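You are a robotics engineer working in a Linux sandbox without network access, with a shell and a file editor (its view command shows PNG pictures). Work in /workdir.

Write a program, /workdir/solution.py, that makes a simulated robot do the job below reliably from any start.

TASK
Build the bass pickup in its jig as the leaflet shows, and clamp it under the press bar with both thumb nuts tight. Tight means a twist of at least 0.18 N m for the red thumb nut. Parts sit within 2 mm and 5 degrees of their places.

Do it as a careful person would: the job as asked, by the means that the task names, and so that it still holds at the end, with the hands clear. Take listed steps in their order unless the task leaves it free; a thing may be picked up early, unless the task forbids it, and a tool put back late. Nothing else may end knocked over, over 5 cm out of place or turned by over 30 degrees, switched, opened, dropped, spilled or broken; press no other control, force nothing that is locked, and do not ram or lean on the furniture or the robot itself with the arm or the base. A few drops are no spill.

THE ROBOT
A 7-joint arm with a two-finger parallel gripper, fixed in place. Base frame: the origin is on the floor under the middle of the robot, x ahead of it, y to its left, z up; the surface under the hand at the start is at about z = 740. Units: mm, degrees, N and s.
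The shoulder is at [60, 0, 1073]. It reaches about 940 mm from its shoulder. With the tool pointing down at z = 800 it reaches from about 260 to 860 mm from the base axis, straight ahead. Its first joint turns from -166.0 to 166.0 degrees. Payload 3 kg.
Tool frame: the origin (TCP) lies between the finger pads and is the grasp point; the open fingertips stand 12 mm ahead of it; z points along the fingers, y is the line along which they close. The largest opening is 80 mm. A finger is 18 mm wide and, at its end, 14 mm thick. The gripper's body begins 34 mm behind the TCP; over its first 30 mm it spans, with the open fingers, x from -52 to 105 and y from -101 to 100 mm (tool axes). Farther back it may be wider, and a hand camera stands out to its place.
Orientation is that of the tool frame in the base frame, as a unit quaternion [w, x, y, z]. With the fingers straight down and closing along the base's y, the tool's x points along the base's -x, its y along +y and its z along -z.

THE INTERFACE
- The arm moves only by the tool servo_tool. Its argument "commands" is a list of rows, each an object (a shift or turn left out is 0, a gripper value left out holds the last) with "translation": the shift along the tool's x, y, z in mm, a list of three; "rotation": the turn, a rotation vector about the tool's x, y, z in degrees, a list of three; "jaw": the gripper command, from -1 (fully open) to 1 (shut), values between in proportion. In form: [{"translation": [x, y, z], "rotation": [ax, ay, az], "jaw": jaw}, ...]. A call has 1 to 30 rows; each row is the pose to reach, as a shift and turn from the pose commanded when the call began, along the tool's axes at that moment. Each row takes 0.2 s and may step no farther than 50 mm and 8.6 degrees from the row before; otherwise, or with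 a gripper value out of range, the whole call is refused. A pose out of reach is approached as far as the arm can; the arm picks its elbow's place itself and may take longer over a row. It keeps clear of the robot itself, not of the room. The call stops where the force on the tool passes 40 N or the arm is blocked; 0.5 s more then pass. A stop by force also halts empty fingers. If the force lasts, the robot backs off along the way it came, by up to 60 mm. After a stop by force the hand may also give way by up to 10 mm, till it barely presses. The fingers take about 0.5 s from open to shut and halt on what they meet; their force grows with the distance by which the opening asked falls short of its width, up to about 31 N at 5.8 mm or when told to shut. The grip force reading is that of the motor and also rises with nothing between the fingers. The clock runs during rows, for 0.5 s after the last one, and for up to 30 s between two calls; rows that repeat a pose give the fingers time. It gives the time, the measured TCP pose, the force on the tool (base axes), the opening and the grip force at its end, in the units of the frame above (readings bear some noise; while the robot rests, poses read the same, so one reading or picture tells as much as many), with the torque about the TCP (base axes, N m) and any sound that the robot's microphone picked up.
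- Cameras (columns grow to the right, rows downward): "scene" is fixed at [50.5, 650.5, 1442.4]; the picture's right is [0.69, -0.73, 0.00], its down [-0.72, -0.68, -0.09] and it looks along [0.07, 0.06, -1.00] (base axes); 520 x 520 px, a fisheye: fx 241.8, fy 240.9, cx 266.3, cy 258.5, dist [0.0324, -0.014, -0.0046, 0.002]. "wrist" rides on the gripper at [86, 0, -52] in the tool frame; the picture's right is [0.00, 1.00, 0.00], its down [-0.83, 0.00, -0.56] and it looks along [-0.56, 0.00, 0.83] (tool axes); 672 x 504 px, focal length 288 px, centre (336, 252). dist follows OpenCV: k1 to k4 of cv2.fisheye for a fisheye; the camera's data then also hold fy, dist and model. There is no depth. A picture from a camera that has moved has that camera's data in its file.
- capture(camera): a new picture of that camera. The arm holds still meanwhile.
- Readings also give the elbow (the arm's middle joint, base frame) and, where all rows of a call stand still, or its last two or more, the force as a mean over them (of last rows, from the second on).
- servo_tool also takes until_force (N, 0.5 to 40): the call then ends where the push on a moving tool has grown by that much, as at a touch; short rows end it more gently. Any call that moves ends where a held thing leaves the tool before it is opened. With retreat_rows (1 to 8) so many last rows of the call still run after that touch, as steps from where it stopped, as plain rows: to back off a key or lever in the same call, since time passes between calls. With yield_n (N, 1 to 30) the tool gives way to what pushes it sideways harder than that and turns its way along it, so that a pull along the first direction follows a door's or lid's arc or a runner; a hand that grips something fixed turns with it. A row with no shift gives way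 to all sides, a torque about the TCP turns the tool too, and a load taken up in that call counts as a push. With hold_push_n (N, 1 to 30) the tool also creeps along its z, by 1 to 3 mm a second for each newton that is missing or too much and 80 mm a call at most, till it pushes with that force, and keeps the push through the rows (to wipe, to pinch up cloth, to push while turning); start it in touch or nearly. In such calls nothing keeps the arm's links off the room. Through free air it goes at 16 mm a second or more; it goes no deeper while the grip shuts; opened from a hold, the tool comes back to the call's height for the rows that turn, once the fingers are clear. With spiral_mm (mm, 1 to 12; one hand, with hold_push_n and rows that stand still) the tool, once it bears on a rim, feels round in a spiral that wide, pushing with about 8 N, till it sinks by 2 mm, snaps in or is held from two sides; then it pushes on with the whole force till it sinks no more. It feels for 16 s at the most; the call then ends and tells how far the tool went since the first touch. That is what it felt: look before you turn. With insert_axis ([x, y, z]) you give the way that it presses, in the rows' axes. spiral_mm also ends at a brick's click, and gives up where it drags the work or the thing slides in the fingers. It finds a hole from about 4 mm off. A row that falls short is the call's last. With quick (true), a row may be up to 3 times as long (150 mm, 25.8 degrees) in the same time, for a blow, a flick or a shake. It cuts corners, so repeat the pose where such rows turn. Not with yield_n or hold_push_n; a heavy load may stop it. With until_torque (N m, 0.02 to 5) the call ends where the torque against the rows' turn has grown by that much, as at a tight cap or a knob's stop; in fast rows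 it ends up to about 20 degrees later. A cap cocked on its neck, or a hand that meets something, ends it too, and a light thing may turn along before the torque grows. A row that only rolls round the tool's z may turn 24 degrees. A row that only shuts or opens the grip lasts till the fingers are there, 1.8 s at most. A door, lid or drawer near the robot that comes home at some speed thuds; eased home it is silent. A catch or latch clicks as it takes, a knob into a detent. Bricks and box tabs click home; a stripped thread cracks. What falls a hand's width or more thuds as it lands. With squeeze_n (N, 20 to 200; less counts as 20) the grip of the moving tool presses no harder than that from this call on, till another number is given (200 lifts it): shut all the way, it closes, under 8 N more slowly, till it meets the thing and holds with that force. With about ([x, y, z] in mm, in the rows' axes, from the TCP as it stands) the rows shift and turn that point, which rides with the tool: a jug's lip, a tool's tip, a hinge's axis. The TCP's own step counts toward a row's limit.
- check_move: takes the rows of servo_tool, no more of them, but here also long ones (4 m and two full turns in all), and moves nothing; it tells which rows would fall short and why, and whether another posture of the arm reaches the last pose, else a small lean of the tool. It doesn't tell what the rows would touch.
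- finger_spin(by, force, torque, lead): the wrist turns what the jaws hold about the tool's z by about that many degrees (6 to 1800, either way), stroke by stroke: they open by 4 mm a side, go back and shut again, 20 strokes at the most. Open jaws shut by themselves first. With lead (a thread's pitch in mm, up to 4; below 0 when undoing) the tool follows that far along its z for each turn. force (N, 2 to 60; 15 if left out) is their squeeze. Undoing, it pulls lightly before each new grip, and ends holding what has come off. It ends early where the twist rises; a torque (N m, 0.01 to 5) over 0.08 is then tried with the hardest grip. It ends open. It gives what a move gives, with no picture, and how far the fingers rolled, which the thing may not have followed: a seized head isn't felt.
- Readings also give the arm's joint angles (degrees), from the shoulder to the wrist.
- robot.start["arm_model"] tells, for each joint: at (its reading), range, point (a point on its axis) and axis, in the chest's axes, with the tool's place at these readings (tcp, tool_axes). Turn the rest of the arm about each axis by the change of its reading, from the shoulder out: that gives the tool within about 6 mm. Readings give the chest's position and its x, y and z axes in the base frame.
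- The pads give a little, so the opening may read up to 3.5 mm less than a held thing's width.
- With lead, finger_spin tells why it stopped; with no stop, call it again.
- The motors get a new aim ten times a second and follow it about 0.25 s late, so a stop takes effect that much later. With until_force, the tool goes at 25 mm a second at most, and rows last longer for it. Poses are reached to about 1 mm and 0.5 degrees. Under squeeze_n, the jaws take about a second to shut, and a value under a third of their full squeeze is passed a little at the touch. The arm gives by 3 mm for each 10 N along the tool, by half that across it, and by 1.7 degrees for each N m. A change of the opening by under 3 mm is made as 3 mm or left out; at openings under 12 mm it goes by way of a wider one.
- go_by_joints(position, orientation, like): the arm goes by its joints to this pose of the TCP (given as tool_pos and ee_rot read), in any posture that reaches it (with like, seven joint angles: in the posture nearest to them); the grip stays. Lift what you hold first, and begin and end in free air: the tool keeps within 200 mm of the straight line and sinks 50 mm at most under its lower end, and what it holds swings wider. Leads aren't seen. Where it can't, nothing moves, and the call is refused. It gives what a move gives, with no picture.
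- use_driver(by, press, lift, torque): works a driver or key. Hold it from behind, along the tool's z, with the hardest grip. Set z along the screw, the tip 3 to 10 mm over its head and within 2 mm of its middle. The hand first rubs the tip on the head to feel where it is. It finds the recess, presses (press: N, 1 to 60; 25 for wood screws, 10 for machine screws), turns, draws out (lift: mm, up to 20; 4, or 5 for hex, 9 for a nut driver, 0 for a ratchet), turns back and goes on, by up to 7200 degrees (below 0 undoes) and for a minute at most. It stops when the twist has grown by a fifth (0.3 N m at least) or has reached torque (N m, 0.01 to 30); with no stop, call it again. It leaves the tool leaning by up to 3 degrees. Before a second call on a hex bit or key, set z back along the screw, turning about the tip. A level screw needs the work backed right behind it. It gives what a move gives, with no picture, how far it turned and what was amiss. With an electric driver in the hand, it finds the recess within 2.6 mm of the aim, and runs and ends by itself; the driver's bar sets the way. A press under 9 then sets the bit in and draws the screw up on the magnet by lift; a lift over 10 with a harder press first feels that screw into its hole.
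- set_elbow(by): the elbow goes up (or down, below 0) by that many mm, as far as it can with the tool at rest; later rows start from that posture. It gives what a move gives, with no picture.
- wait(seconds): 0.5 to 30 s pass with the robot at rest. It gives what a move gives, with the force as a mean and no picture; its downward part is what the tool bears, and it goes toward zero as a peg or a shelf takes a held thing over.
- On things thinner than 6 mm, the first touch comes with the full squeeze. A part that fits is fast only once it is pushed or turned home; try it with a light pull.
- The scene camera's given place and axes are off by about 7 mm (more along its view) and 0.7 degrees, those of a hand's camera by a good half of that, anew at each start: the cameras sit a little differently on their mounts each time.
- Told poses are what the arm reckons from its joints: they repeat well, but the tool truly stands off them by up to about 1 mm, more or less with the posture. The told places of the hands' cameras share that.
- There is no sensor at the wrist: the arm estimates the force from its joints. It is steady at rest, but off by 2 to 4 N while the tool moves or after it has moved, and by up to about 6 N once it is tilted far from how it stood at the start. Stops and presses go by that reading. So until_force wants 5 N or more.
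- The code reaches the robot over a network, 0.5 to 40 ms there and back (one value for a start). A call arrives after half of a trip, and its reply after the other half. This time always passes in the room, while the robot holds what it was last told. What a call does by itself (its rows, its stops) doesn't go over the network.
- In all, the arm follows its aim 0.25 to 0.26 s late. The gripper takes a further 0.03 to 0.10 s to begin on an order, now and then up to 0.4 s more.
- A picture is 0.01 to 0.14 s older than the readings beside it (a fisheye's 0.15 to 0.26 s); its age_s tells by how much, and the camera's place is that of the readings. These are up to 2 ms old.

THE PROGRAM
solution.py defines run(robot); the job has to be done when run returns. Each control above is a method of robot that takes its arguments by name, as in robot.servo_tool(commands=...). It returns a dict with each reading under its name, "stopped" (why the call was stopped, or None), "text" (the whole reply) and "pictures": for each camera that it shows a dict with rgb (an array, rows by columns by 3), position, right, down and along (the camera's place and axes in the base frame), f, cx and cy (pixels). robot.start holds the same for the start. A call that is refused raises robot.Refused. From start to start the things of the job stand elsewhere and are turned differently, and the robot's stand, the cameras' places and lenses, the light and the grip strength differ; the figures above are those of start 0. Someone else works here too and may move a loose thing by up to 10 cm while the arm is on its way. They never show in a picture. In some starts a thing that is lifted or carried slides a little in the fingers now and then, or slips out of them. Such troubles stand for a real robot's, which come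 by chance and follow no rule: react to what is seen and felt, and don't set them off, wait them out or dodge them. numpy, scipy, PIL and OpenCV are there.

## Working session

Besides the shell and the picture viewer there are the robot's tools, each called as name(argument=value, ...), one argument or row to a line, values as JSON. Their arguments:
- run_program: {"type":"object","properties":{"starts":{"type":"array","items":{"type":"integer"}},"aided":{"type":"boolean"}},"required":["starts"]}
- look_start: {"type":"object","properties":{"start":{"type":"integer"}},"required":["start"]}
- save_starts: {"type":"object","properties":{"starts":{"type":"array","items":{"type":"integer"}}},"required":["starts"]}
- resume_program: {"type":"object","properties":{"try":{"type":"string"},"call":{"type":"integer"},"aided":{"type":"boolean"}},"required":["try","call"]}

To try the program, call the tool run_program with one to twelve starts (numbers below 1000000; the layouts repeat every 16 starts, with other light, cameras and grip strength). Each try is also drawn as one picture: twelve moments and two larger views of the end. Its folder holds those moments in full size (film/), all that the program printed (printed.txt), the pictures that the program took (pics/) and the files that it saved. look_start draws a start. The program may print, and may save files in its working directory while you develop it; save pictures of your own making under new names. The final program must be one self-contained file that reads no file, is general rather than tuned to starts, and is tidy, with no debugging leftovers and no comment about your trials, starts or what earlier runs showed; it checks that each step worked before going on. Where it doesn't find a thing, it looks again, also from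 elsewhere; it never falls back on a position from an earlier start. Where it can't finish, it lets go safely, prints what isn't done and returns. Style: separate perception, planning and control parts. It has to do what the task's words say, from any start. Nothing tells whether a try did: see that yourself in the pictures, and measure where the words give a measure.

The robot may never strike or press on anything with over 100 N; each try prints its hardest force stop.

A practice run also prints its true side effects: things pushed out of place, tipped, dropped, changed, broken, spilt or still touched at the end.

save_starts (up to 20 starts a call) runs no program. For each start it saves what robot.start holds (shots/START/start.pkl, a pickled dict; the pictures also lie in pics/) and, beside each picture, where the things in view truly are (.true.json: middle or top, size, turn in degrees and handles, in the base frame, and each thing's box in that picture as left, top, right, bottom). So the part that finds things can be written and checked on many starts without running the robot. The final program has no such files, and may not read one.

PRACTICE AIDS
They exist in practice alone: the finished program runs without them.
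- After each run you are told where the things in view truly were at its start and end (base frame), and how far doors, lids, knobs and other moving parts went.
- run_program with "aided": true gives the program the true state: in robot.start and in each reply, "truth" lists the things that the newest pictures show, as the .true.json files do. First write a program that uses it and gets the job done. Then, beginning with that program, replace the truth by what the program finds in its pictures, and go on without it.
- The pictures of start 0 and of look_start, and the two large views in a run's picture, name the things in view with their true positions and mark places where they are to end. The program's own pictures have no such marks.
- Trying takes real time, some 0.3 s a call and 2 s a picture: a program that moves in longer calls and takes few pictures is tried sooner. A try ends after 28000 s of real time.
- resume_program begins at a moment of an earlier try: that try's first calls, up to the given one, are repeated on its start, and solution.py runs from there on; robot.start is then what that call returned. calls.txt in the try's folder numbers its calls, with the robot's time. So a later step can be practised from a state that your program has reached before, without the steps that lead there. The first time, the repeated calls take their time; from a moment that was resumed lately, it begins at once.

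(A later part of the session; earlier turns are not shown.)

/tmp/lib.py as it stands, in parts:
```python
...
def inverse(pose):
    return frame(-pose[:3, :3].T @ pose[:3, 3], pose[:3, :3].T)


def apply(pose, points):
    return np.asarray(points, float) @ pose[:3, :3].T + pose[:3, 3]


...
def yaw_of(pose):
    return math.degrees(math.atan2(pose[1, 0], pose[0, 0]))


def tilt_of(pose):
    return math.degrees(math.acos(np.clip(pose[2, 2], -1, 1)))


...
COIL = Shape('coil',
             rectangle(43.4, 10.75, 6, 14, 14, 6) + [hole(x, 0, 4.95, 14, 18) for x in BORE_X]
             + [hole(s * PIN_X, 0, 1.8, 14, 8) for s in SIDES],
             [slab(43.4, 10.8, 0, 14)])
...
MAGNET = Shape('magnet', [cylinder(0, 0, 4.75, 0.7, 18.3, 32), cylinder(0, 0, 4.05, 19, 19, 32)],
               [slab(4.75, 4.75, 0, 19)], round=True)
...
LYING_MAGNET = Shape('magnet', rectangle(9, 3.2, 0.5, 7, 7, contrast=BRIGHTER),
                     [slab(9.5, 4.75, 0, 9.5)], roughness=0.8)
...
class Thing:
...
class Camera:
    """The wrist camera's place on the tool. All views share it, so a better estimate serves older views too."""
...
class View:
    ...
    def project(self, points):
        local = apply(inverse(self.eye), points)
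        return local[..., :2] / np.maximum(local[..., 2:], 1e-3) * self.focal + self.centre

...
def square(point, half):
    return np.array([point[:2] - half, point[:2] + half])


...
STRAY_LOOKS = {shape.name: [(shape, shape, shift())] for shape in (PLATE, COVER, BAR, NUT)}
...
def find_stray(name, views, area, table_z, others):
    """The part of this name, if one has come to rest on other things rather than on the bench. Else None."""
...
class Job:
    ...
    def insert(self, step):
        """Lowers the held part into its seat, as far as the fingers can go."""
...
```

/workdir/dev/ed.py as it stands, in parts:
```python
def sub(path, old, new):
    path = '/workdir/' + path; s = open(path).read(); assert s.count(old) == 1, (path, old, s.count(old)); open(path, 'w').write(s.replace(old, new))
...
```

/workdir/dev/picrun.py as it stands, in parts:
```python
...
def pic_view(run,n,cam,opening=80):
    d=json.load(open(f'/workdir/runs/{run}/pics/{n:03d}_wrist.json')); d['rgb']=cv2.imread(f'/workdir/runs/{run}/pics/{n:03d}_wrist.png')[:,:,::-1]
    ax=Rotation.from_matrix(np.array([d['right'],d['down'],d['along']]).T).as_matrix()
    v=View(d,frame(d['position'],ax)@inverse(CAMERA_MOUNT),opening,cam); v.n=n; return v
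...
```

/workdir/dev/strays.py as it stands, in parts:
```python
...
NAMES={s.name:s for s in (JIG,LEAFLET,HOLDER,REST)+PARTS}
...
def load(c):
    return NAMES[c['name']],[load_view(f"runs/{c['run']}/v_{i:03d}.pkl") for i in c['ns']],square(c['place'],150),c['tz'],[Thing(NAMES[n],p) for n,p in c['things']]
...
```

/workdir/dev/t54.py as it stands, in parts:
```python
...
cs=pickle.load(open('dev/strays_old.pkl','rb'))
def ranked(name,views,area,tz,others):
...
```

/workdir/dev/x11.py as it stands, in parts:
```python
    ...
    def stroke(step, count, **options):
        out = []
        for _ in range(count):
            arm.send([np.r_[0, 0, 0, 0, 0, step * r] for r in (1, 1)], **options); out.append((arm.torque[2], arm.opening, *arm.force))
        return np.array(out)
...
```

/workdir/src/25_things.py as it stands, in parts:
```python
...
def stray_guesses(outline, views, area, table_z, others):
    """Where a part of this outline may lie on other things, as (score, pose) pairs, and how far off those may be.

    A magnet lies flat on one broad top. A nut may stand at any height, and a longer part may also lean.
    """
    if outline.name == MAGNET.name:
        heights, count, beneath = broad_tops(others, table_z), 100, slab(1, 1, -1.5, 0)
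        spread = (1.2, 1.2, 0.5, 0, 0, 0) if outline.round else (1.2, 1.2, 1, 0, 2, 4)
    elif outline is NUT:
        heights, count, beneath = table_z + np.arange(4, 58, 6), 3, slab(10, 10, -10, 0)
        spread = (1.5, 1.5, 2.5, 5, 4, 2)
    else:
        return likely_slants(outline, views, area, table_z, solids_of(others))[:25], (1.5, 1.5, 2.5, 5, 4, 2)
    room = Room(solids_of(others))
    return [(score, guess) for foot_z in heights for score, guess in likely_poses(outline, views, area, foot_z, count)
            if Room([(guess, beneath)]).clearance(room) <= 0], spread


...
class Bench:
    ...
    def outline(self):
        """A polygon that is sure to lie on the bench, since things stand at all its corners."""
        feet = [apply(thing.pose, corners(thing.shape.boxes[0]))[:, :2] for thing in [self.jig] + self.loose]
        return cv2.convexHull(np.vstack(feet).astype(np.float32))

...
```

```bash
cd /workdir; sed -n 230,460p src/60_job.py; cat dev/dbg.py dev/drop.py dev/t54.py dev/picrun.py
```

```text
        way = [shift(z=arm.pose[2, 3] - poses[0][2, 3]) @ pose for pose in poses]
        arm.slide([pose for a, b in itertools.pairwise(way) for pose in line(a, b, 5)])
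        thing.pose = level(*(thing.pose + arm.pose - poses[0])[:2, 3], self.bench.table_z, yaw_of(thing.pose))
        arm.rise(SAFE_HEIGHT)
        self.look_around(thing.pose)

    def fetch(self, shape):
        """Gets a part of this shape into the fingers, held as fitting it needs."""
        for _ in range(10):
            if not self.bench.lying_about(shape):
                self.search_bench(shape)
            self.straighten_arm()
            move = next_move(self.bench, shape)
            if move is None:
                self.look_around(self.bench.lying_about(shape)[0].pose)
                raise Setback(f'the {shape.name} is out of reach')
            if move.grasp is None:
                self.drag(move.thing, move.poses)
            elif self.take(move.thing, move.grasp):
                if self.held.shape is shape and fit_for_fitting(self.held):
                    return
                self.set_down(avoiding=[] if self.held.shape.name == shape.name else self.bench.lying_about(shape))
        raise Setback(f'there is no good hold of the {shape.name}')

    # ---- Fitting parts ----

    def seat_of(self, step):
        return (self.bench.jig if step.base is None else self.bench.built[step.base]).pose @ step.seat

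    def look_at_jig(self):
        """A picture over the jig. Where it shows the fence, it also tells how far the arm's reckoning is off here."""
        view, jig = self.arm.look(), self.bench.jig
        held = [Thing(self.held.shape, view.tool @ self.held.pose)] if self.held else []
        solids = jig.solids()[2:] + solids_of(self.bench.built + held)
        fit = fit_pose(JIG, self.drift @ jig.pose, [view], (0.7, 0.7, 0.5, 0, 0, 0.2), solids, search=False)
        if fit.quality > 0.7 and fit.share > 0.15:
            self.drift = fit.pose @ inverse(jig.pose)
        return view

    def line_up(self, pose):
        """Brings the held part to this pose over the jig, by sight."""
        self.measure_hold(self.look_at_jig())
        self.arm.settle(self.drift @ pose @ inverse(self.held.pose), 0.45)

    def height_over(self, seat):
        return (inverse(self.drift @ seat) @ self.arm.pose @ self.held.pose)[2, 3]

    def insert(self, step):
        """Lowers the held part into its seat, as far as the fingers can go."""
        arm, seat = self.arm, self.seat_of(step)
        hover = seat @ shift(z=step.entry + 2.5)
        self.go(shift(z=6) @ self.drift @ hover @ inverse(self.held.pose), to_seat=True)
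        arm.move_to(self.drift @ hover @ inverse(self.held.pose))
        for attempt, aside in enumerate(PROBES):
            self.line_up(hover @ shift(*aside))
            end = NUT_ON_THREAD if step.shape is NUT else self.planner().lowest_hold(self.held, seat)
            if end > step.entry - 2:
                raise Setback(f'the {step.shape.name} has slid too far in the fingers')
            arm.lower(self.height_over(seat) - end + (2.0 if end < 1 or step.shape is NUT else 0))
            if self.height_over(seat) > end + 1.2:
                arm.lower(self.height_over(seat) - end + 0.5)
            if self.height_over(seat) > end + 1.2 and attempt in (1, 4) and step.shape is not MAGNET:
                arm.feel_for_hole()
            if self.height_over(seat) < end + 1.2:
                return
            arm.move_to(self.drift @ hover @ inverse(self.held.pose), pace=5.0)
        raise Setback(f'the {step.shape.name} did not go in')

    def look_at_seat(self, step, proud):
        """Fits the step's part to a picture of its seat, over which it may stand proud by about that much."""
        seat, shape = self.seat_of(step), step.shape
        self.go(shift(z=max(shape.height, 14) + FINGERTIP + 22) @ seat @ POINT_DOWN, 80)
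        self.bench.built.append(Thing(shape, seat))
        view = self.look_at_jig()
        self.bench.built.pop()
        spread = (0.4, 0.4, proud, 0, 0, 0) if shape.round else (0.5, 0.5, proud, 1, 1, 1)
        solids = solids_of(self.bench.things())
        fit = fit_pose(shape, self.drift @ seat, [view], spread, solids)
        if abs(step_between(self.drift @ seat, fit.pose)[2]) < 1.5 and shape is not NUT and fit.quality > 0.4:
            spread = (0.3, 0.3, 0, 0, 0, 0 if shape.round else 0.3)
            flat = fit_pose(shape, self.drift @ seat, [view], spread, solids, search=False)
            fit = flat if flat.quality > fit.quality - 0.1 else fit
        return Fit(inverse(self.drift) @ fit.pose, fit.quality)

    def seen_in_place(self, step):
        """The pose of the step's part if a picture shows it in its seat, else None."""
        fit = self.look_at_seat(step, 2.0)
        off = step_between(self.seat_of(step), fit.pose)
        clear = fit.quality > (0.42 if step.shape.round else 0.6)
        return fit.pose if clear and np.linalg.norm(off[:3]) < 1.8 and np.linalg.norm(off[3:]) < 3 else None

    def straddle(self, nut, spin):
        """Puts the open fingers round a nut that sits on its stud."""
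        grasp = grip(NUT, GRIP_HEIGHT[NUT])
        tool = from_polar(np.r_[to_polar(self.drift @ nut @ grasp.tool)[:3], 0, 0, spin])
        self.go(shift(z=NUT.height) @ tool, grasp.opening)
        if self.arm.lower(NUT.height, 2.0) > 2.5:
            raise Setback('the fingers met something beside the thumb nut')

    def screw_on(self, step):
        """Runs the held nut down until it bears on the bar."""
        seat, self.held = self.seat_of(step), None
        for _ in range(4):
            for _ in range(3):
                if self.arm.spin(TIGHT + 0.07):
                    break
            self.arm.set_opening(grip(NUT, GRIP_HEIGHT[NUT]).opening)
            self.straighten_arm()
            fit = self.look_at_seat(step, 4.0)
            height = step_between(seat, fit.pose)[2]
            if fit.quality < 0.4 or height < 1:
                return
            self.straddle(seat @ shift(z=height), 90)

    def tighten(self, nut):
        """Turns a nut with the hardest grip, a lobe at a time, until it is surely tight. Gives the twist reached.

        Once the pads slip, the twist peaks at each lobe. Single readings are coarse, so lobes are averaged.
        """
        arm, idle, twists = self.arm, [], []
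        for _ in range(5):
            self.straddle(nut.pose, 185)
            idle += arm.twists(NUT_LOBE) + arm.twists(NUT_LOBE)
            arm.set_opening(0)
            lobes, surely = [], 0.0
            while surely < TIGHT and to_polar(arm.pose)[5] > -70:
                lobes.append(arm.twists(NUT_LOBE))
                twist = np.mean(lobes, axis=0).max() - np.mean(idle)
                surely = twist - TWIST_NOISE / math.sqrt(len(lobes))
            twists.append(twist)
            arm.set_opening(arm.opening + 14)
            if surely >= TIGHT:
                return twist
        return max(twists)

    def clamp(self, slack):
        """Tightens the nuts in the list, and strikes those that are tight off it."""
        for nut in list(slack):
            twist = self.tighten(nut)
            if twist >= TIGHT:
                print(f'A thumb nut is tight at about {twist:.2f} N m.')
                slack.remove(nut)
                self.to_do.pop(0)
        if slack:
            raise Setback('a thumb nut reads too little twist')
        self.go(shift(z=130) @ self.bench.jig.pose @ POINT_DOWN, 80)

    def fit(self, step):
        """Fits one part and sees that it is in its place."""
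        pose = self.seen_in_place(step) if self.bench.missing(step.shape) else None
        if pose is None:
            while self.mishaps:
                self.bench.add_strays(*self.mishaps.pop())
            self.fetch(step.shape)
            self.insert(step)
            if step.shape is NUT:
                self.screw_on(step)
            else:
                self.let_go()
            pose = self.seen_in_place(step)
        if pose is None:
            raise Setback(f'the {step.shape.name} is not seen in its place')
        self.bench.built.append(Thing(step.shape, pose))

    # ---- The whole job ----

    def free_hand(self):
        """Lifts the hand clear after a setback, and sets down what it still holds."""
        arm = self.arm
        if self.held and not arm.holds(self.held.shape):
            self.held = None
        if not self.held:
            arm.set_opening(min(80, arm.opening + 8) if arm.opening > 5 else 14)
        arm.follow(line(arm.pose, shift(z=SAFE_HEIGHT) @ arm.pose, 10))
        if self.held:
            self.set_down()

    def recover(self):
        place = self.arm.pose
        self.free_hand()
        self.straighten_arm()
        if self.outline is not None:
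            self.mishaps = [self.look_around(place)]

    def persist(self, action, *arguments, attempts=8):
        """Does something, and tries it again after each setback."""
        for attempt in range(1, attempts + 1):
            try:
                if attempt > 1:
                    self.recover()
                return action(*arguments)
            except Setback as setback:
                if attempt == attempts:
                    raise Stuck(setback) from None
                print(f'Trying again: {setback}.')

    def carry_out(self):
        self.persist(self.take_stock, attempts=3)
        for step in STEPS:
            self.persist(self.fit, step)
            self.to_do.pop(0)
        self.persist(self.clamp, self.bench.built[-2:], attempts=4)

    def withdraw(self):
        """Leaves the hand empty and clear of the work. What it can't carry away, it lets go right under it."""
        try:
            self.free_hand()
        except (Setback, Stuck):
            if self.held:
                self.arm.lower(self.arm.pose[2, 3] - self.bench.table_z, 2.0)
                self.let_go()
        self.arm.follow(line(self.arm.pose, shift(z=70) @ self.arm.pose, 15))


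def run(robot):
    job = Job(robot)
    try:
        job.carry_out()
        print('The pickup is built and clamped.')
    except Stuck as stuck:
        left = ', '.join(f'{task} ({count})' for task, count in collections.Counter(job.to_do).items())
        print(f'Stopped: {stuck}. Not done: {left}.')
    job.withdraw()
import pickle, re, time, traceback
np.set_printoptions(precision=1, suppress=True, linewidth=220)
_log = open('log.txt', 'w'); _n = [0]; _depth = [0]; _calls = [0]
def log(*a): print(' ' * _depth[0], *a, file=_log, flush=True)
def _short(x):
    if isinstance(x, Thing) and x.fallen: c = x.pose @ inverse(ON_ITS_SIDE); return f'{x.shape.name}_@{c[:3, 3]}/y{yaw_of(c):.0f}/t{tilt_of(c):.0f}'
    if isinstance(x, Thing): return f'{x.shape.name}@{x.pose[:3, 3]}/y{yaw_of(x.pose):.0f}/t{tilt_of(x.pose):.0f}'
    if isinstance(x, Shape): return x.name
    if isinstance(x, Step): return x.shape.name
    if isinstance(x, Grasp): return f'G{x.tool[:3, 3]} y{yaw_of(x.tool @ POINT_DOWN):.0f} t{tilt_of(x.tool @ POINT_DOWN):.0f} o{x.opening:.0f}'
    if isinstance(x, np.ndarray) and x.shape == (4, 4): return str(x[:3, 3])
    if isinstance(x, (float, np.floating)): return f'{x:.2f}' if abs(x) < 1 else f'{x:.1f}'
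    if isinstance(x, (list, tuple)): return f'[{len(x)}]'
    if isinstance(x, View): return 'view'
    return str(x)[:30]
def _wrap(cls, name):
    f = getattr(cls, name)
    def g(self, *a, **k):
        log(f'{name}({", ".join(map(_short, a))}) #{_calls[0]}'); _depth[0] += 1
        try:
            r = f(self, *a, **k)
            if r is not None and not isinstance(r, list): log('->', _short(r))
            return r
        except Exception as e:
            if not hasattr(e, 'told'): e.told = 1; log('!!', repr(e))
            raise
        finally: _depth[0] -= 1
    setattr(cls, name, g)
for _m in 'take_stock look_around search_bench take set_down drag insert seen_in_place screw_on recover fit tighten withdraw find_astray'.split():
    if hasattr(Job, _m): _wrap(Job, _m)
for _m in 'lower feel_for_hole slide spin'.split(): _wrap(Arm, _m)
_settle = Arm.settle
def settle(self, goal, *a, **k):
    before = self.pose; _settle(self, goal, *a, **k)
    if traceback.extract_stack(limit=2)[0].name == 'line_up': log('lined', step_between(goal, before)[[0, 1, 5]], step_between(goal, self.pose)[[0, 1, 3, 4, 5]]); self.lined = goal
Arm.settle = settle
_lower = Arm.lower
def lower(self, *a, **k):
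    r = _lower(self, *a, **k)
    if traceback.extract_stack(limit=2)[0].name == 'insert': log('aside', step_between(self.lined, self.pose)[[0, 1, 3, 4, 5]])
    return r
Arm.lower = lower
_look = Arm.look
def look(self):
    v = _look(self); _calls[0] += 1; v.n = _n[0]; _n[0] += 1
    pickle.dump(dict(png=cv2.imencode('.png', v.image.astype(np.uint8))[1], f=v.focal, cx=v.centre[0] + .5, cy=v.centre[1] + .5, tool=v.tool, opening=v.opening, mount=v.camera.mount), open(f'v_{v.n:03d}.pkl', 'wb'))
    return v
Arm.look = look
_read = Arm.read
def read(self, reply):
    _read(self, reply); _calls[0] += 1 if hasattr(self, 'began') else 0; self.began = 1
    extra = [l for l in self.text.split('\n') if ': [' not in l and not l.startswith(('time_s', 'grip_width', 'gripper_force', 'chest'))]
    if extra or self.stopped: log('   *', f"t{reply['time_s']:.0f}", self.pose[:3, 3], 'F', self.force, 'o', self.opening, str(extra)[:260])
Arm.read = read
_fit = fit_pose
def fit_pose(shape, guess, views, spread, solids=(), search=True):
    r = _fit(shape, guess, views, spread, solids, search)
    who = traceback.extract_stack(limit=2)[0].name
    if who in ('look_at_seat', 'look_at_jig') or (who == 'fit_hold' and (spread[1] < 0.45 or r.quality > 0.6)) or (who == 'refit' and spread[0] > 1.5):
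        log(f'fit {who} v{getattr(views[0] if len(views) else 0, "n", -1)} {shape.name} q{r.quality:.2f} s{r.share:.2f}', step_between(guess, r.pose))
    return r
_update = Bench.update
def update(self, views, area):
    before = list(self.loose); _update(self, views, area)
    same = lambda t, ts: any(u.shape is t.shape and distance(u.pose, t.pose) < 4 for u in ts)
    log('update', [v.n for v in views][::max(1, len(views) - 1)], 'new:', [_short(t) for t in self.loose if not same(t, before)], 'gone:', [_short(t) for t in before if not same(t, self.loose)])
Bench.update = update
_elbow = Arm.raise_elbow
def raise_elbow(self):
    j, p = self.joints, self.pose; _elbow(self)
    if j is not self.joints: log('elbow', j, self.joints, step_between(p, self.pose)[:3])
Arm.raise_elbow = raise_elbow
_run = run
def run(robot):
    t = time.time()
    try: _run(robot)
    except Exception: log(traceback.format_exc()); raise
    finally: print('real time %.0f s, %d calls, %d pictures' % (time.time() - t, _calls[0], _n[0]))
_stray = find_stray
def find_stray(app, views, *a):
    t = time.process_time(); r = _stray(app, views, *a); log('STRAY', app, [v.n for v in views], _short(r), f'{time.process_time() - t:.0f}s'); return r
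# practice only: lets go of parts on the way, to exercise the recovery
_R = [None]; _dropped = set(); _insert = Job.insert
def insert(self, step):
    r = _R[0] = _R[0] or np.random.default_rng(int(self.arm.look().image.sum()) % 100000)
    k = [i for i, s in enumerate(STEPS) if s is step][0]
    if k not in _dropped:
        _dropped.add(k)
        if r.random() < 0.45:
            arm = self.arm; goal = self.seat_of(step) @ shift(z=step.entry + 8.5) @ inverse(self.held.pose)
            poses = self.planner().low_route(arm.pose, goal, swept_hand(arm.opening) + self.held.solids())
            marks = [t for t in self.bench.things() if t.shape in (JIG, HOLDER, REST)]
            near = [i for i, p in enumerate(poses[:-2]) if min(math.dist(p[:2, 3], t.pose[:2, 3]) for t in marks) < 90]
            i = r.choice(near) if near and r.random() < 0.7 else r.integers(max(1, len(poses) - 2))
            log('DROP', step.shape.name, poses[i][:3, 3], 'jig frame', apply(inverse(self.bench.jig.pose), poses[i][:3, 3]))
            rows = [{'translation': s[:3].tolist(), 'rotation': s[3:].tolist()} for s in (step_between(arm.pose, p) for p in poses[:i + 2])][:30]
            for row in rows[max(0, len(rows) - 3):]: row['jaw'] = float(1 - (arm.opening + 8) / 40)
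            arm.read(arm.robot.servo_tool(commands=rows)); arm.set_opening(0)
            raise Setback('practice drop of the ' + step.shape.name)
    return _insert(self, step)
Job.insert = insert
_forced = [0]; _move_for = move_for
def move_for(bench, things):
    mv = _move_for(bench, things)
    if mv and mv.thing.fallen and _forced[0] < 2 and _R[0].random() < 0.5:
        angle = int(_R[0].choice([20, 30, 45, 60, 75, 90, 90, 120, 150])); _forced[0] += 1
        grips = fallen_grips((angle,)); grips = [(_R[0].uniform(0, 12), g) for _, g in grips]
        g = Planner(bench.things(mv.thing), bench.table_z).best_grasp(mv.thing, grips)
        if g: log('FORCED', angle, apply(inverse(g.tool), (0, 0, 9.5)), 'lean', round(tilt_of(mv.thing.pose @ g.tool @ POINT_DOWN))); return Move(mv.thing, grasp=g)
    return mv
"""Merit of the best candidates per outline on the old magnet cases."""
import sys; sys.path.insert(0,'dev')
from strays import *
cs=pickle.load(open('dev/strays_old.pkl','rb'))
def ranked(name,views,area,tz,others):
    solids=solids_of(others); room=Room(solids); out=[]
    for shape,outline,within in STRAY_LOOKS[name]:
        crown=slab(*0.7*outline.half,0.4*outline.height,outline.height) if shape is MAGNET else slab(5,5,outline.height-0.5,outline.height)
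        gs,spread=stray_guesses(outline,views,area,tz,others); r=[]
        for s,g in gs:
            near=best_views(views,outline,g,4,solids) if s>0.22 else []
            if len(near)>1 and Room([(g,crown)]).clearance(room)>-3:
                f=fit_pose(outline,g,near,spread,solids)
                if Room([(f.pose,crown)]).clearance(room)>0.5: r.append((s+f.quality,s,f.pose))
        out.append(sorted(r,key=lambda x:-x[0]))
    return out
if __name__=='__main__':
  for i,c in enumerate(cs):
    if c['name']!='magnet' or i%2!=int(sys.argv[1]): continue
    shape,views,area,tz,things=load(c); j=inverse(things[0].pose)
    print(i,c['run'][:12],c['told'][:28],'|',' | '.join(f"{r[0][0]:.2f} {apply(j,r[0][2][:3,3])}" if r else '-' for r in ranked('magnet',views,area,tz,things)),flush=True)
"""Rebuilds views and the bench from the pics of a run without a log."""
import sys,json,os; sys.path.insert(0,'/workdir/dev')
from util import *; m=load_lib(globals())
np.set_printoptions(precision=1,suppress=True,linewidth=200)
def pic_view(run,n,cam,opening=80):
    d=json.load(open(f'/workdir/runs/{run}/pics/{n:03d}_wrist.json')); d['rgb']=cv2.imread(f'/workdir/runs/{run}/pics/{n:03d}_wrist.png')[:,:,::-1]
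    ax=Rotation.from_matrix(np.array([d['right'],d['down'],d['along']]).T).as_matrix()
    v=View(d,frame(d['position'],ax)@inverse(CAMERA_MOUNT),opening,cam); v.n=n; return v
def numbers(run): return sorted(int(os.path.basename(f)[:3]) for f in glob.glob(f'/workdir/runs/{run}/pics/*_wrist.png'))
def stock(run):
    cam=Camera(); ns=numbers(run)[1:]
    for k,n in enumerate(ns):
        fit=fit_jig(pic_view(run,n,cam))
        if fit: break
    views=[pic_view(run,n,cam) for n in ns[k+1:k+18]]; far=best_views(views,JIG,fit.pose,8); rough=calibrate(cam,far,fit.pose)
    leaflet=find_leaflet(views,rough,rough[2,3]-JIG_HEIGHT)
    close=[v for v in (pic_view(run,n,cam) for n in ns[k+18:k+25]) if distance(v.eye,rough)<200 and np.linalg.norm(v.project(rough[:3,3])-v.centre)<15]
    b=Bench(calibrate(cam,far+close,rough),leaflet); b.update(views,BENCH_AREA); return cam,b
def build(b,k):
    for step in STEPS[len(b.built):k]: b.built.append(Thing(step.shape,(b.jig if step.base is None else b.built[step.base]).pose@step.seat))
```

```bash
cd /workdir; cat dev/strays.py dev/t50.py dev/t51.py dev/lg.sh; ls runs | tail -20; df -h /workdir | tail -1
```

```text
"""Rebuilds the bench at each STRAY search of some runs -> /tmp/strays.pkl"""
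import sys,re,os; sys.path.insert(0,'dev')
from sim import *
NAMES={s.name:s for s in (JIG,LEAFLET,HOLDER,REST)+PARTS}
def cases(run):
    k=0; out=[]; lines=open(f'runs/{run}/log.txt').read().split('\n'); place=None
    for i,l in enumerate(lines):
        if l.startswith(' fit('): depth_ok=True; pending=True
        if re.match(r' *seen_in_place',l):
            ind=len(l)-len(l.lstrip())
            for l2 in lines[i+1:]:
                if len(l2)-len(l2.lstrip())<=ind: break
                if l2.strip().startswith('-> ['): k+=1
        m=re.match(r' *look_around\(\[(.*?)\]',l)
        if m: place=np.array(m.group(1).split(),float)
        m=re.match(r' *STRAY (.*?) \[(.*?)\] (.*)',l)
        if m: out.append((run,m.group(1),[int(x) for x in m.group(2).split(',')],k,place,m.group(3)))
    return out
def rebuild(run,name,ns,k,place,told):
    n=int(run.split('start')[1]); ts=[Thing(t.shape,t.pose.copy()) for t in REAL[n%16]]; b=bench_of(ts)
    cam=load_view(f'runs/{run}/v_{ns[0]:03d}.pkl').camera; views=[load_view(f'runs/{run}/v_{i:03d}.pkl',cam) for i in ns]
    close=[load_view(f'runs/{run}/v_{i:03d}.pkl',cam) for i in range(19,25)]
    b.jig.pose=fit_pose(JIG,b.jig.pose,close,(1,1,1,0,0,0.5),b.jig.solids()[2:]).pose; b.table_z=b.jig.pose[2,3]-JIG_HEIGHT
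    b.loose=[t for t in b.loose if t.shape not in PARTS]
    for step in STEPS[:k]: b.built.append(Thing(step.shape,(b.jig if step.base is None else b.built[step.base]).pose@step.seat))
    b.update(views,square(place,150))
    return dict(run=run,name=name,ns=ns,k=k,place=place,told=told,tz=b.table_z,things=[(t.shape.name,t.pose) for t in b.things()])
def load(c):
    return NAMES[c['name']],[load_view(f"runs/{c['run']}/v_{i:03d}.pkl") for i in c['ns']],square(c['place'],150),c['tz'],[Thing(NAMES[n],p) for n,p in c['things']]
if __name__=='__main__':
    cs=[rebuild(*c) for run in sys.argv[1:] for c in cases(run)]
    pickle.dump(cs,open('/tmp/strays.pkl','wb'))
    for i,c in enumerate(cs): print(i,c['run'],c['name'],c['ns'][0],c['k'],c['place'],c['told'])
from picrun import *
out=[]
for run,k,ns in (('050_start183',0,(92,94,96,99)),('050_start188',5,(232,234,237,239))):
    cam,b=stock(run); b.loose=[t for t in b.loose if t.shape not in PARTS]; build(b,k)
    views=[pic_view(run,n,cam) for n in ns]; place=np.mean([v.tool[:3,3] for v in views],0)
    b.update(views,square(place,150)); print(run,place,[(t.shape.name,t.pose[:3,3]) for t in b.loose])
    out.append((run,ns,cam.mount,place,b.table_z,[(t.shape.name,t.pose) for t in b.things()]))
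pickle.dump(out,open('/workdir/dev/two.pkl','wb'))
for sh in (MAGNET_OUTLINE,LYING_MAGNET):
  for z in broad_tops(b.things(),b.table_z):
    ps=likely_poses(sh,views,square(place,150),z,100)
    for i,(s,g) in enumerate(ps):
        if math.dist(g[:2,3],(656,211))<5:
            near=best_views(views,sh,g,4,solids_of(b.things())); f=fit_pose(sh,g,near,(1.2,1.2,1,0,2,4),solids_of(b.things()))
            print(sh is LYING_MAGNET,z,i,round(s,2),g[:3,3],round(yaw_of(g)),len(near),round(f.quality,2),f.pose[:3,3],round(yaw_of(f.pose)))
from picrun import *
import time
exec(open('/workdir/dev/lines.py').read())
NAMES={s.name:s for s in (JIG,LEAFLET,HOLDER,REST,PLATE,COIL,MAGNET,COVER,BAR,NUT)}
run,ns,mount,place,tz,things=pickle.load(open('/workdir/dev/two.pkl','rb'))[0]
cam=Camera(); cam.mount=mount; views=[pic_view(run,n,cam) for n in ns]; things=[Thing(NAMES[n],p) for n,p in things]
area=square(place,110); t=time.time()
fs=likely_slants(PLATE,views,area,tz,12); print(time.time()-t)
for s,g in fs:
    f=fit_pose(PLATE,g,views,(1.5,1.5,2.5,5,4,2),solids_of(things)); print(round(s,2),g[:3,3],round(yaw_of(g)),round(tilt_of(g)),'->',round(f.quality,2),f.pose[:3,3],round(yaw_of(f.pose)),round(tilt_of(f.pose)))
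#!/bin/bash
# lg.sh run [from] [to]
sed -e "s/, 'stops so far[^']*'//; s/'stops so far[^']*'\(, \)\?//" runs/$1/log.txt | grep -v "\[\]$\|look_at_jig\|elbow\|far as the arm can: row 1'\]" | sed -e 's/(the readings are from after the stop); the commanded pose is now the measured one//; s/^ *//; s/the force on the tool changed by as much as was asked; the commanded pose now lies on the row.s line, as far along as the tool got/touch/; s/stopped: the twist at the wrist rose to the torque asked for/twist/' | awk '/^->/{printf " %s", $0; next}{printf "\n%s", $0}' | cut -c1-${W:-170} | sed -n "${2:-1},${3:-2000}p"
048_start165
048_start167
048_start168
048_start170
049_start161
049_start165
049_start167
049_start172
050_start181
050_start182
050_start183
050_start184
050_start185
050_start186
050_start187
050_start188
050_start189
050_start190
050_start191
050_start192
/dev/vda        252G   18G   64G  23% /
```

```bash
cd /workdir; cat > /tmp/e.py <<'EOF'
import sys; sys.path.insert(0,'/workdir/dev')
from ed import *
sub('src/25_things.py','''    A magnet lies flat on one broad top. A nut may stand at any height, and a longer part may also lean.
    """
    if outline.name == MAGNET.name:
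        heights,''','''    A magnet lies flat on one broad top, and only a coil's is dark enough to show it as a bright stroke. A nut may stand
    at any height, and a longer part may also lean.
    """
    if outline is LYING_MAGNET:
        others = [thing for thing in others if thing.shape is COIL]
    if not others:
        return [], None
    if outline.name == MAGNET.name:
        heights,''')
EOF
python3 /tmp/e.py; python3 dev/build.py; export OMP_NUM_THREADS=1; (timeout 550 python3 dev/t54.py 0 > /tmp/a0.txt 2>&1 & timeout 550 python3 dev/t54.py 1 > /tmp/a1.txt 2>&1; wait); cat /tmp/a0.txt /tmp/a1.txt | sort -n | cut -c1-170
```

```text
3 020_start15 magnet@[683.7 232.1 756. ]/y | - | 0.87 [ 32. -40.  -2.] | 1.40 [ 32. -39.  -1.]
4 020_start15 magnet@[600.4 211.1 759.3]/y | - | 1.34 [-69. -22.   1.] | 0.75 [-104.  -58.   -2.]
5 020_start15 magnet@[653.2 158.3 779.8]/y | - | 1.15 [-69. -22.   1.] | 0.73 [-104.  -58.   -2.]
6 020_start15 magnet@[605.1 270.6 754. ]/y | - | 1.21 [-69. -22.   0.] | 0.76 [-109.  -60.   -2.]
7 020_start15 magnet@[621.1 211.2 757.5]/y | - | 1.25 [-70. -21.   0.] | 0.74 [-70. -21.  -1.]
8 020_start15 magnet@[655.9 188.6 760.1]/y | - | 1.33 [-67. -21.   0.] | 0.87 [-116.  -61.   -2.]
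9 020_start15 None 5s | - | 1.25 [-69. -22.   0.] | 0.69 [36. 26.  1.]
10 020_start17 magnet@[669.4 188.5 761.6]/y | - | 0.80 [102.   1.  -9.] | 0.71 [-8. 87. -1.]
11 020_start17 magnet@[596.8 294.7 744.3]/y | - | 1.02 [-161.   15.   -0.] | 0.68 [37. 26. -2.]
12 020_start17 magnet@[651.5 173.2 772.3]/y | - | 0.81 [-105.   -0.  -11.] | 0.81 [-11.  85.  -2.]
13 020_start17 magnet@[576.6  43.4 744.9]/y | - | 0.93 [-158.   63.   -2.] | 0.63 [-31.  24.   1.]
14 020_start17 None 6s | - | 0.88 [-290.    6.   -0.] | 0.61 [-23. -26.   0.]
18 020_start5 magnet@[507.1 484.7 754.4]/y | - | 1.13 [81. 16. -0.] | 0.65 [  29. -182.    3.]
19 020_start5 magnet@[788.8 521.7 773.7]/y | - | 1.32 [81. 15. -0.] | 0.66 [ -1. -55.  -8.]
21 020_start8 magnet@[616.8 333.6 775.9]/y | - | 1.06 [-285.    4.   -1.] | 0.77 [-119.   63.   -1.]
22 020_start8 magnet@[639.1  79.8 756.8]/y | - | 1.09 [-287.    2.   -1.] | 1.26 [-271.    5.    0.]
23 020_start8 magnet@[620.9 339.3 756. ]/y | - | 0.95 [-160.   17.    1.] | 0.74 [ 41. -24.   3.]
24 020_start8 magnet@[621.6 360.7 756.7]/y | - | 0.95 [-161.   16.    1.] | 0.73 [ 41. -24.   3.]
25 020_start8 magnet@[687.  338.1 764.2]/y | - | 0.79 [101.  -2.  -8.] | 0.78 [ 44. -24.   3.]
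26 020_start8 magnet@[601.9 348.8 768.1]/y | - | 0.98 [-161.   13.    1.] | 0.71 [44. 22.  3.]
27 021_start1 None 2s | - | 0.98 [ 71.  54. -10.] | 0.76 [-9. 85. -1.]
28 021_start1 magnet@[651.5 164.6 772.7]/y | - | 0.98 [ 71.  54. -10.] | 0.76 [-9. 85. -1.]
30 021_start11 magnet_@[625.8 -77.2 756.8]/ | - | 1.30 [-277.   19.    0.] | 0.64 [-109.    9.  -14.]
31 021_start17 None 3s | - | 0.92 [-95.  -3.  -9.] | 0.71 [-10.  84.  -2.]
32 021_start17 None 5s | - | 0.92 [-95.  -3.  -9.] | 0.71 [-10.  84.  -2.]
33 021_start17 magnet_@[646.1 105.1 748.7]/ | - | 1.13 [-95.  -1.  -8.] | 0.72 [-11.  85.  -2.]
34 021_start17 None 4s | - | 1.09 [-101.   -2.   -7.] | 0.68 [32. 27.  0.]
35 021_start17 None 4s | - | 1.09 [-101.   -2.   -7.] | 0.68 [32. 27.  0.]
36 021_start17 magnet_@[646.2  99.2 747.5]/ | - | 1.22 [-101.   -1.   -9.] | 0.65 [-97.  -9. -12.]
44 021_start2 None 3s | - | 0.94 [-161.   15.   -0.] | 1.35 [-43. -40.  -1.]
45 021_start2 magnet@[685.2 157.2 755. ]/y | - | 0.94 [-161.   15.   -0.] | 1.35 [-43. -40.  -1.]
53 021_start6 magnet_@[733.8 288.4 756.3]/ | - | 1.15 [-61. -39.   1.] | 0.79 [-34. -26.   3.]
54 021_start8 None 3s | - | 1.02 [-101.   -4.   -9.] | 1.08 [-184.   22.    0.]
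55 021_start8 None 4s | - | 1.02 [-101.   -4.   -9.] | 1.08 [-184.   22.    0.]
56 021_start8 None 3s | - | 0.86 [83. 32. -2.] | 0.75 [-104.   56.   -0.]
57 021_start8 None 4s | - | 0.86 [83. 32. -2.] | 0.75 [-104.   56.   -0.]
58 021_start8 None 3s | - | 0.99 [-203.   18.   -1.] | 1.20 [-185.   22.   -0.]
59 021_start8 magnet@[622.3 165.1 755.7]/y | - | 0.99 [-203.   18.   -1.] | 1.20 [-185.   22.   -0.]
61 024_start123 magnet_@[500.9 241.2 754.8]/ | - | 1.02 [ 41. 144.  -1.] | 0.65 [36. 27.  2.]
62 024_start123 None 2s | - | 1.04 [98.  6. -9.] | 0.73 [-33.  28.  -2.]
63 024_start123 None 3s | - | 1.04 [98.  6. -9.] | 0.73 [-33.  28.  -2.]
64 024_start123 None 1s | - | 0.53 [-20. 207.  -3.] | 0.69 [-16. 210.  -2.]
65 024_start123 None 0s | - | 0.53 [-20. 207.  -3.] | 0.69 [-16. 210.  -2.]
66 024_start123 None 1s | - | 0.57 [-23. 202.  -0.] | 0.68 [-15. 210.  -2.]
67 024_start123 None 0s | - | 0.57 [-23. 202.  -0.] | 0.68 [-15. 210.  -2.]
68 024_start123 None 1s | - | 0.71 [-20. 214.  -1.] | 0.59 [-22. 205.  -8.]
69 024_start123 None 0s | - | 0.71 [-20. 214.  -1.] | 0.59 [-22. 205.  -8.]
70 024_start123 None 1s | - | 0.65 [-19. 213.  -2.] | 0.62 [-16. 209.  -2.]
71 024_start123 None 0s | - | 0.65 [-19. 213.  -2.] | 0.62 [-16. 209.  -2.]
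72 024_start123 None 1s | - | 0.65 [-20. 201.  -2.] | 0.63 [-16. 210.  -2.]
73 024_start123 None 0s | - | 0.65 [-20. 201.  -2.] | 0.63 [-16. 210.  -2.]
74 024_start123 None 1s | - | 0.67 [-20. 213.  -2.] | 0.71 [-15. 210.  -2.]
75 024_start123 None 0s | - | 0.67 [-20. 213.  -2.] | 0.71 [-15. 210.  -2.]
```

```bash
cd /workdir; sed -i 's/^NAMES={s.name:s for s in (JIG,LEAFLET,HOLDER,REST)+PARTS}/NAMES={s.name:s for s in (JIG,LEAFLET,HOLDER,REST)+PARTS if s is not COIL_ON_EDGE}/' dev/strays.py
cat > dev/t55.py <<'EOF'
import sys; sys.path.insert(0,'dev')
from t54 import *
import picrun,time
if sys.argv[1]=='0':
  for run,ns,mount,place,tz,things in pickle.load(open('/workdir/dev/two.pkl','rb')):
    cam=Camera(); cam.mount=mount; views=[picrun.pic_view(run,n,cam) for n in ns]; things=[Thing(NAMES[n],p) for n,p in things]
    name='baseplate' if '183' in run else 'magnet'; t=time.time()
    r=find_stray(name,views,square(place,150),tz,things); print(run,r and (r.pose[:3,3],yaw_of(r.pose),tilt_of(r.pose)),time.time()-t)
    print([ (round(x[0][0],2),x[0][2][:3,3]) if x else '-' for x in ranked(name,views,square(place,150),tz,things)])
else:
  STRAY_LOOKS['magnet']=STRAY_LOOKS['magnet'][:1]; out=[]
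  for i,c in enumerate(cs):
    if c['name']!='magnet': continue
    shape,views,area,tz,things=load(c); r=ranked('magnet',views,area,tz,things)[0]
    if r: out.append(f"{i}:{r[0][0]:.2f}")
  print(out)
EOF
export OMP_NUM_THREADS=1; (timeout 550 python3 dev/t55.py 0 > /tmp/a0.txt 2>&1 & timeout 550 python3 dev/t55.py 1 > /tmp/a1.txt 2>&1; wait); cat /tmp/a0.txt /tmp/a1.txt
```

```text
050_start183 (array([436.7, 619.4, 780.3]), 128.327783718242, 30.90075467343324) 7.5361950397491455
[(np.float32(1.42), array([436.7, 619.4, 780.3]))]
050_start188 (array([663.3, 206.8, 779. ]), 146.86497387593988, 89.84570516176248) 9.16896390914917
[(1.44, array([655.5, 212.1, 774.2])), (1.08, array([655.7, 212.4, 775.5])), (0.76, array([537.1, 141.5, 755.8]))]
['3:0.72', '4:0.83', '5:1.62', '6:0.75', '7:0.94', '9:0.74', '10:0.76', '11:0.63', '12:0.76', '13:0.63', '14:0.63', '18:0.84', '19:0.74', '21:0.95', '23:1.02', '24:1.06', '25:0.97', '26:0.91', '27:0.77', '28:0.77', '31:0.65', '32:0.65', '33:0.76', '34:0.63', '35:0.63', '36:0.76', '44:0.75', '45:0.75', '53:0.96', '56:1.00', '57:1.00', '61:0.74']
```

```bash
cd /workdir; cat dev/util.py dev/sheet.py | head -80; cat > /tmp/t.py <<'EOF'
import sys; sys.path.insert(0,'dev')
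from t54 import *
c=cs[5]; shape,views,area,tz,things=load(c); print(c['k'],c['ns'])
STRAY_LOOKS['magnet']=STRAY_LOOKS['magnet'][:1]
r=ranked('magnet',views,area,tz,things)[0][0]; print(apply(inverse(things[0].pose),r[2][:3,3]))
ims=[]
for v in views:
    x,y=v.project(r[2][:3,3]).astype(int); im=cv2.getRectSubPix(v.image.astype(np.uint8),(140,140),(float(x),float(y))); ims.append(cv2.resize(im,None,fx=2,fy=2,interpolation=cv2.INTER_CUBIC))
cv2.imwrite('/tmp/c5.png',np.hstack(ims)[:,:,::-1])
EOF
OMP_NUM_THREADS=1 python3 /tmp/t.py
```

```text
import glob, pickle, sys, numpy as np, cv2
sys.path.insert(0, '/workdir/dev')
from sheet import sheet
def source(names=None):
    return ''.join(open(f).read() for f in sorted(glob.glob('/workdir/src/*.py')) if names is None or any(n in f for n in names))
def load_lib(g):
    import types
    m = types.ModuleType('lib'); sys.modules['lib'] = m
    open('/tmp/lib.py', 'w').write(source())
    exec(compile(source(), '/tmp/lib.py', 'exec'), m.__dict__)
    g.update({k: v for k, v in m.__dict__.items() if not k.startswith('__')}); return m
def draw(view, things, scale=3, margin=25, solids=(), gamma=0.8, full=False, text=None):
    import lib
    pts = [lib.Edges(view, s, p, solids).pixels for s, p in things]
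    allp = np.vstack(pts) if pts else np.zeros((0, 2))
    if full or not len(allp): lo, hi = np.array([0, 0]), np.array([672, 504])
    else: lo = np.maximum(allp.min(0) - margin, 0).astype(int); hi = np.minimum(allp.max(0) + margin, [672, 504]).astype(int)
    im = cv2.resize((255 * (view.image[lo[1]:hi[1], lo[0]:hi[0]].clip(0, 255) / 255) ** gamma).astype(np.uint8), None, fx=scale, fy=scale, interpolation=cv2.INTER_CUBIC)
    for k, uv in enumerate(pts):
        for a in (uv - lo + 0.5) * scale - 0.5: cv2.circle(im, (int(a[0] * 16), int(a[1] * 16)), int(8 + 5 * scale), [(0, 255, 0), (255, 0, 255), (0, 255, 255)][k % 3], -1, cv2.LINE_AA, 4)
    if text: cv2.putText(im, text, (3, 14), 0, 0.5, (255, 255, 0), 1, cv2.LINE_AA)
    return im
def load_view(path, camera=None):
    import lib
    d = pickle.load(open(path, 'rb'))
    if 'png' in d: d['rgb'] = cv2.imdecode(d['png'], 1)
    if camera is None:
        camera = lib.Camera(); camera.mount = d['mount']
    return lib.View(d, d['tool'], d['opening'], camera)
import sys, pickle, numpy as np, cv2
def load(f):
    if f.endswith('.pkl'):
        r = pickle.load(open(f, 'rb'))
        if isinstance(r, tuple): r = r[0]
        return r['pictures']['wrist']['rgb']
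    return cv2.imread(f)[:, :, ::-1]
def sheet(ims, out, cols=2, scale=1.0, gamma=1.0):
    h = max(i.shape[0] for i in ims); w = max(i.shape[1] for i in ims)
    rows = (len(ims) + cols - 1) // cols
    S = np.zeros((rows * h, cols * w, 3), np.uint8)
    for k, i in enumerate(ims): S[k // cols * h:k // cols * h + i.shape[0], k % cols * w:k % cols * w + i.shape[1]] = i
    if gamma != 1: S = (255 * (S / 255.) ** gamma).astype(np.uint8)
    if scale != 1: S = cv2.resize(S, None, fx=scale, fy=scale, interpolation=cv2.INTER_CUBIC if scale > 1 else cv2.INTER_AREA)
    cv2.imwrite(out, S[:, :, ::-1])
if __name__ == '__main__':
    import argparse
    ap = argparse.ArgumentParser(); ap.add_argument('f', nargs='+'); ap.add_argument('-c', type=int, default=2); ap.add_argument('-s', type=float, default=1); ap.add_argument('-g', type=float, default=1); ap.add_argument('-o', default='/workdir/view/a.png'); ap.add_argument('-r', default=None)
    a = ap.parse_args()
    ims = [load(f) for f in a.f]
    if a.r:
        x0, y0, x1, y1 = map(int, a.r.split(',')); ims = [i[y0:y1, x0:x1] for i in ims]
    sheet(ims, a.o, a.c, a.s, a.g)
6 [89, 90, 91, 92]
[-32.  -5.  17.]
```

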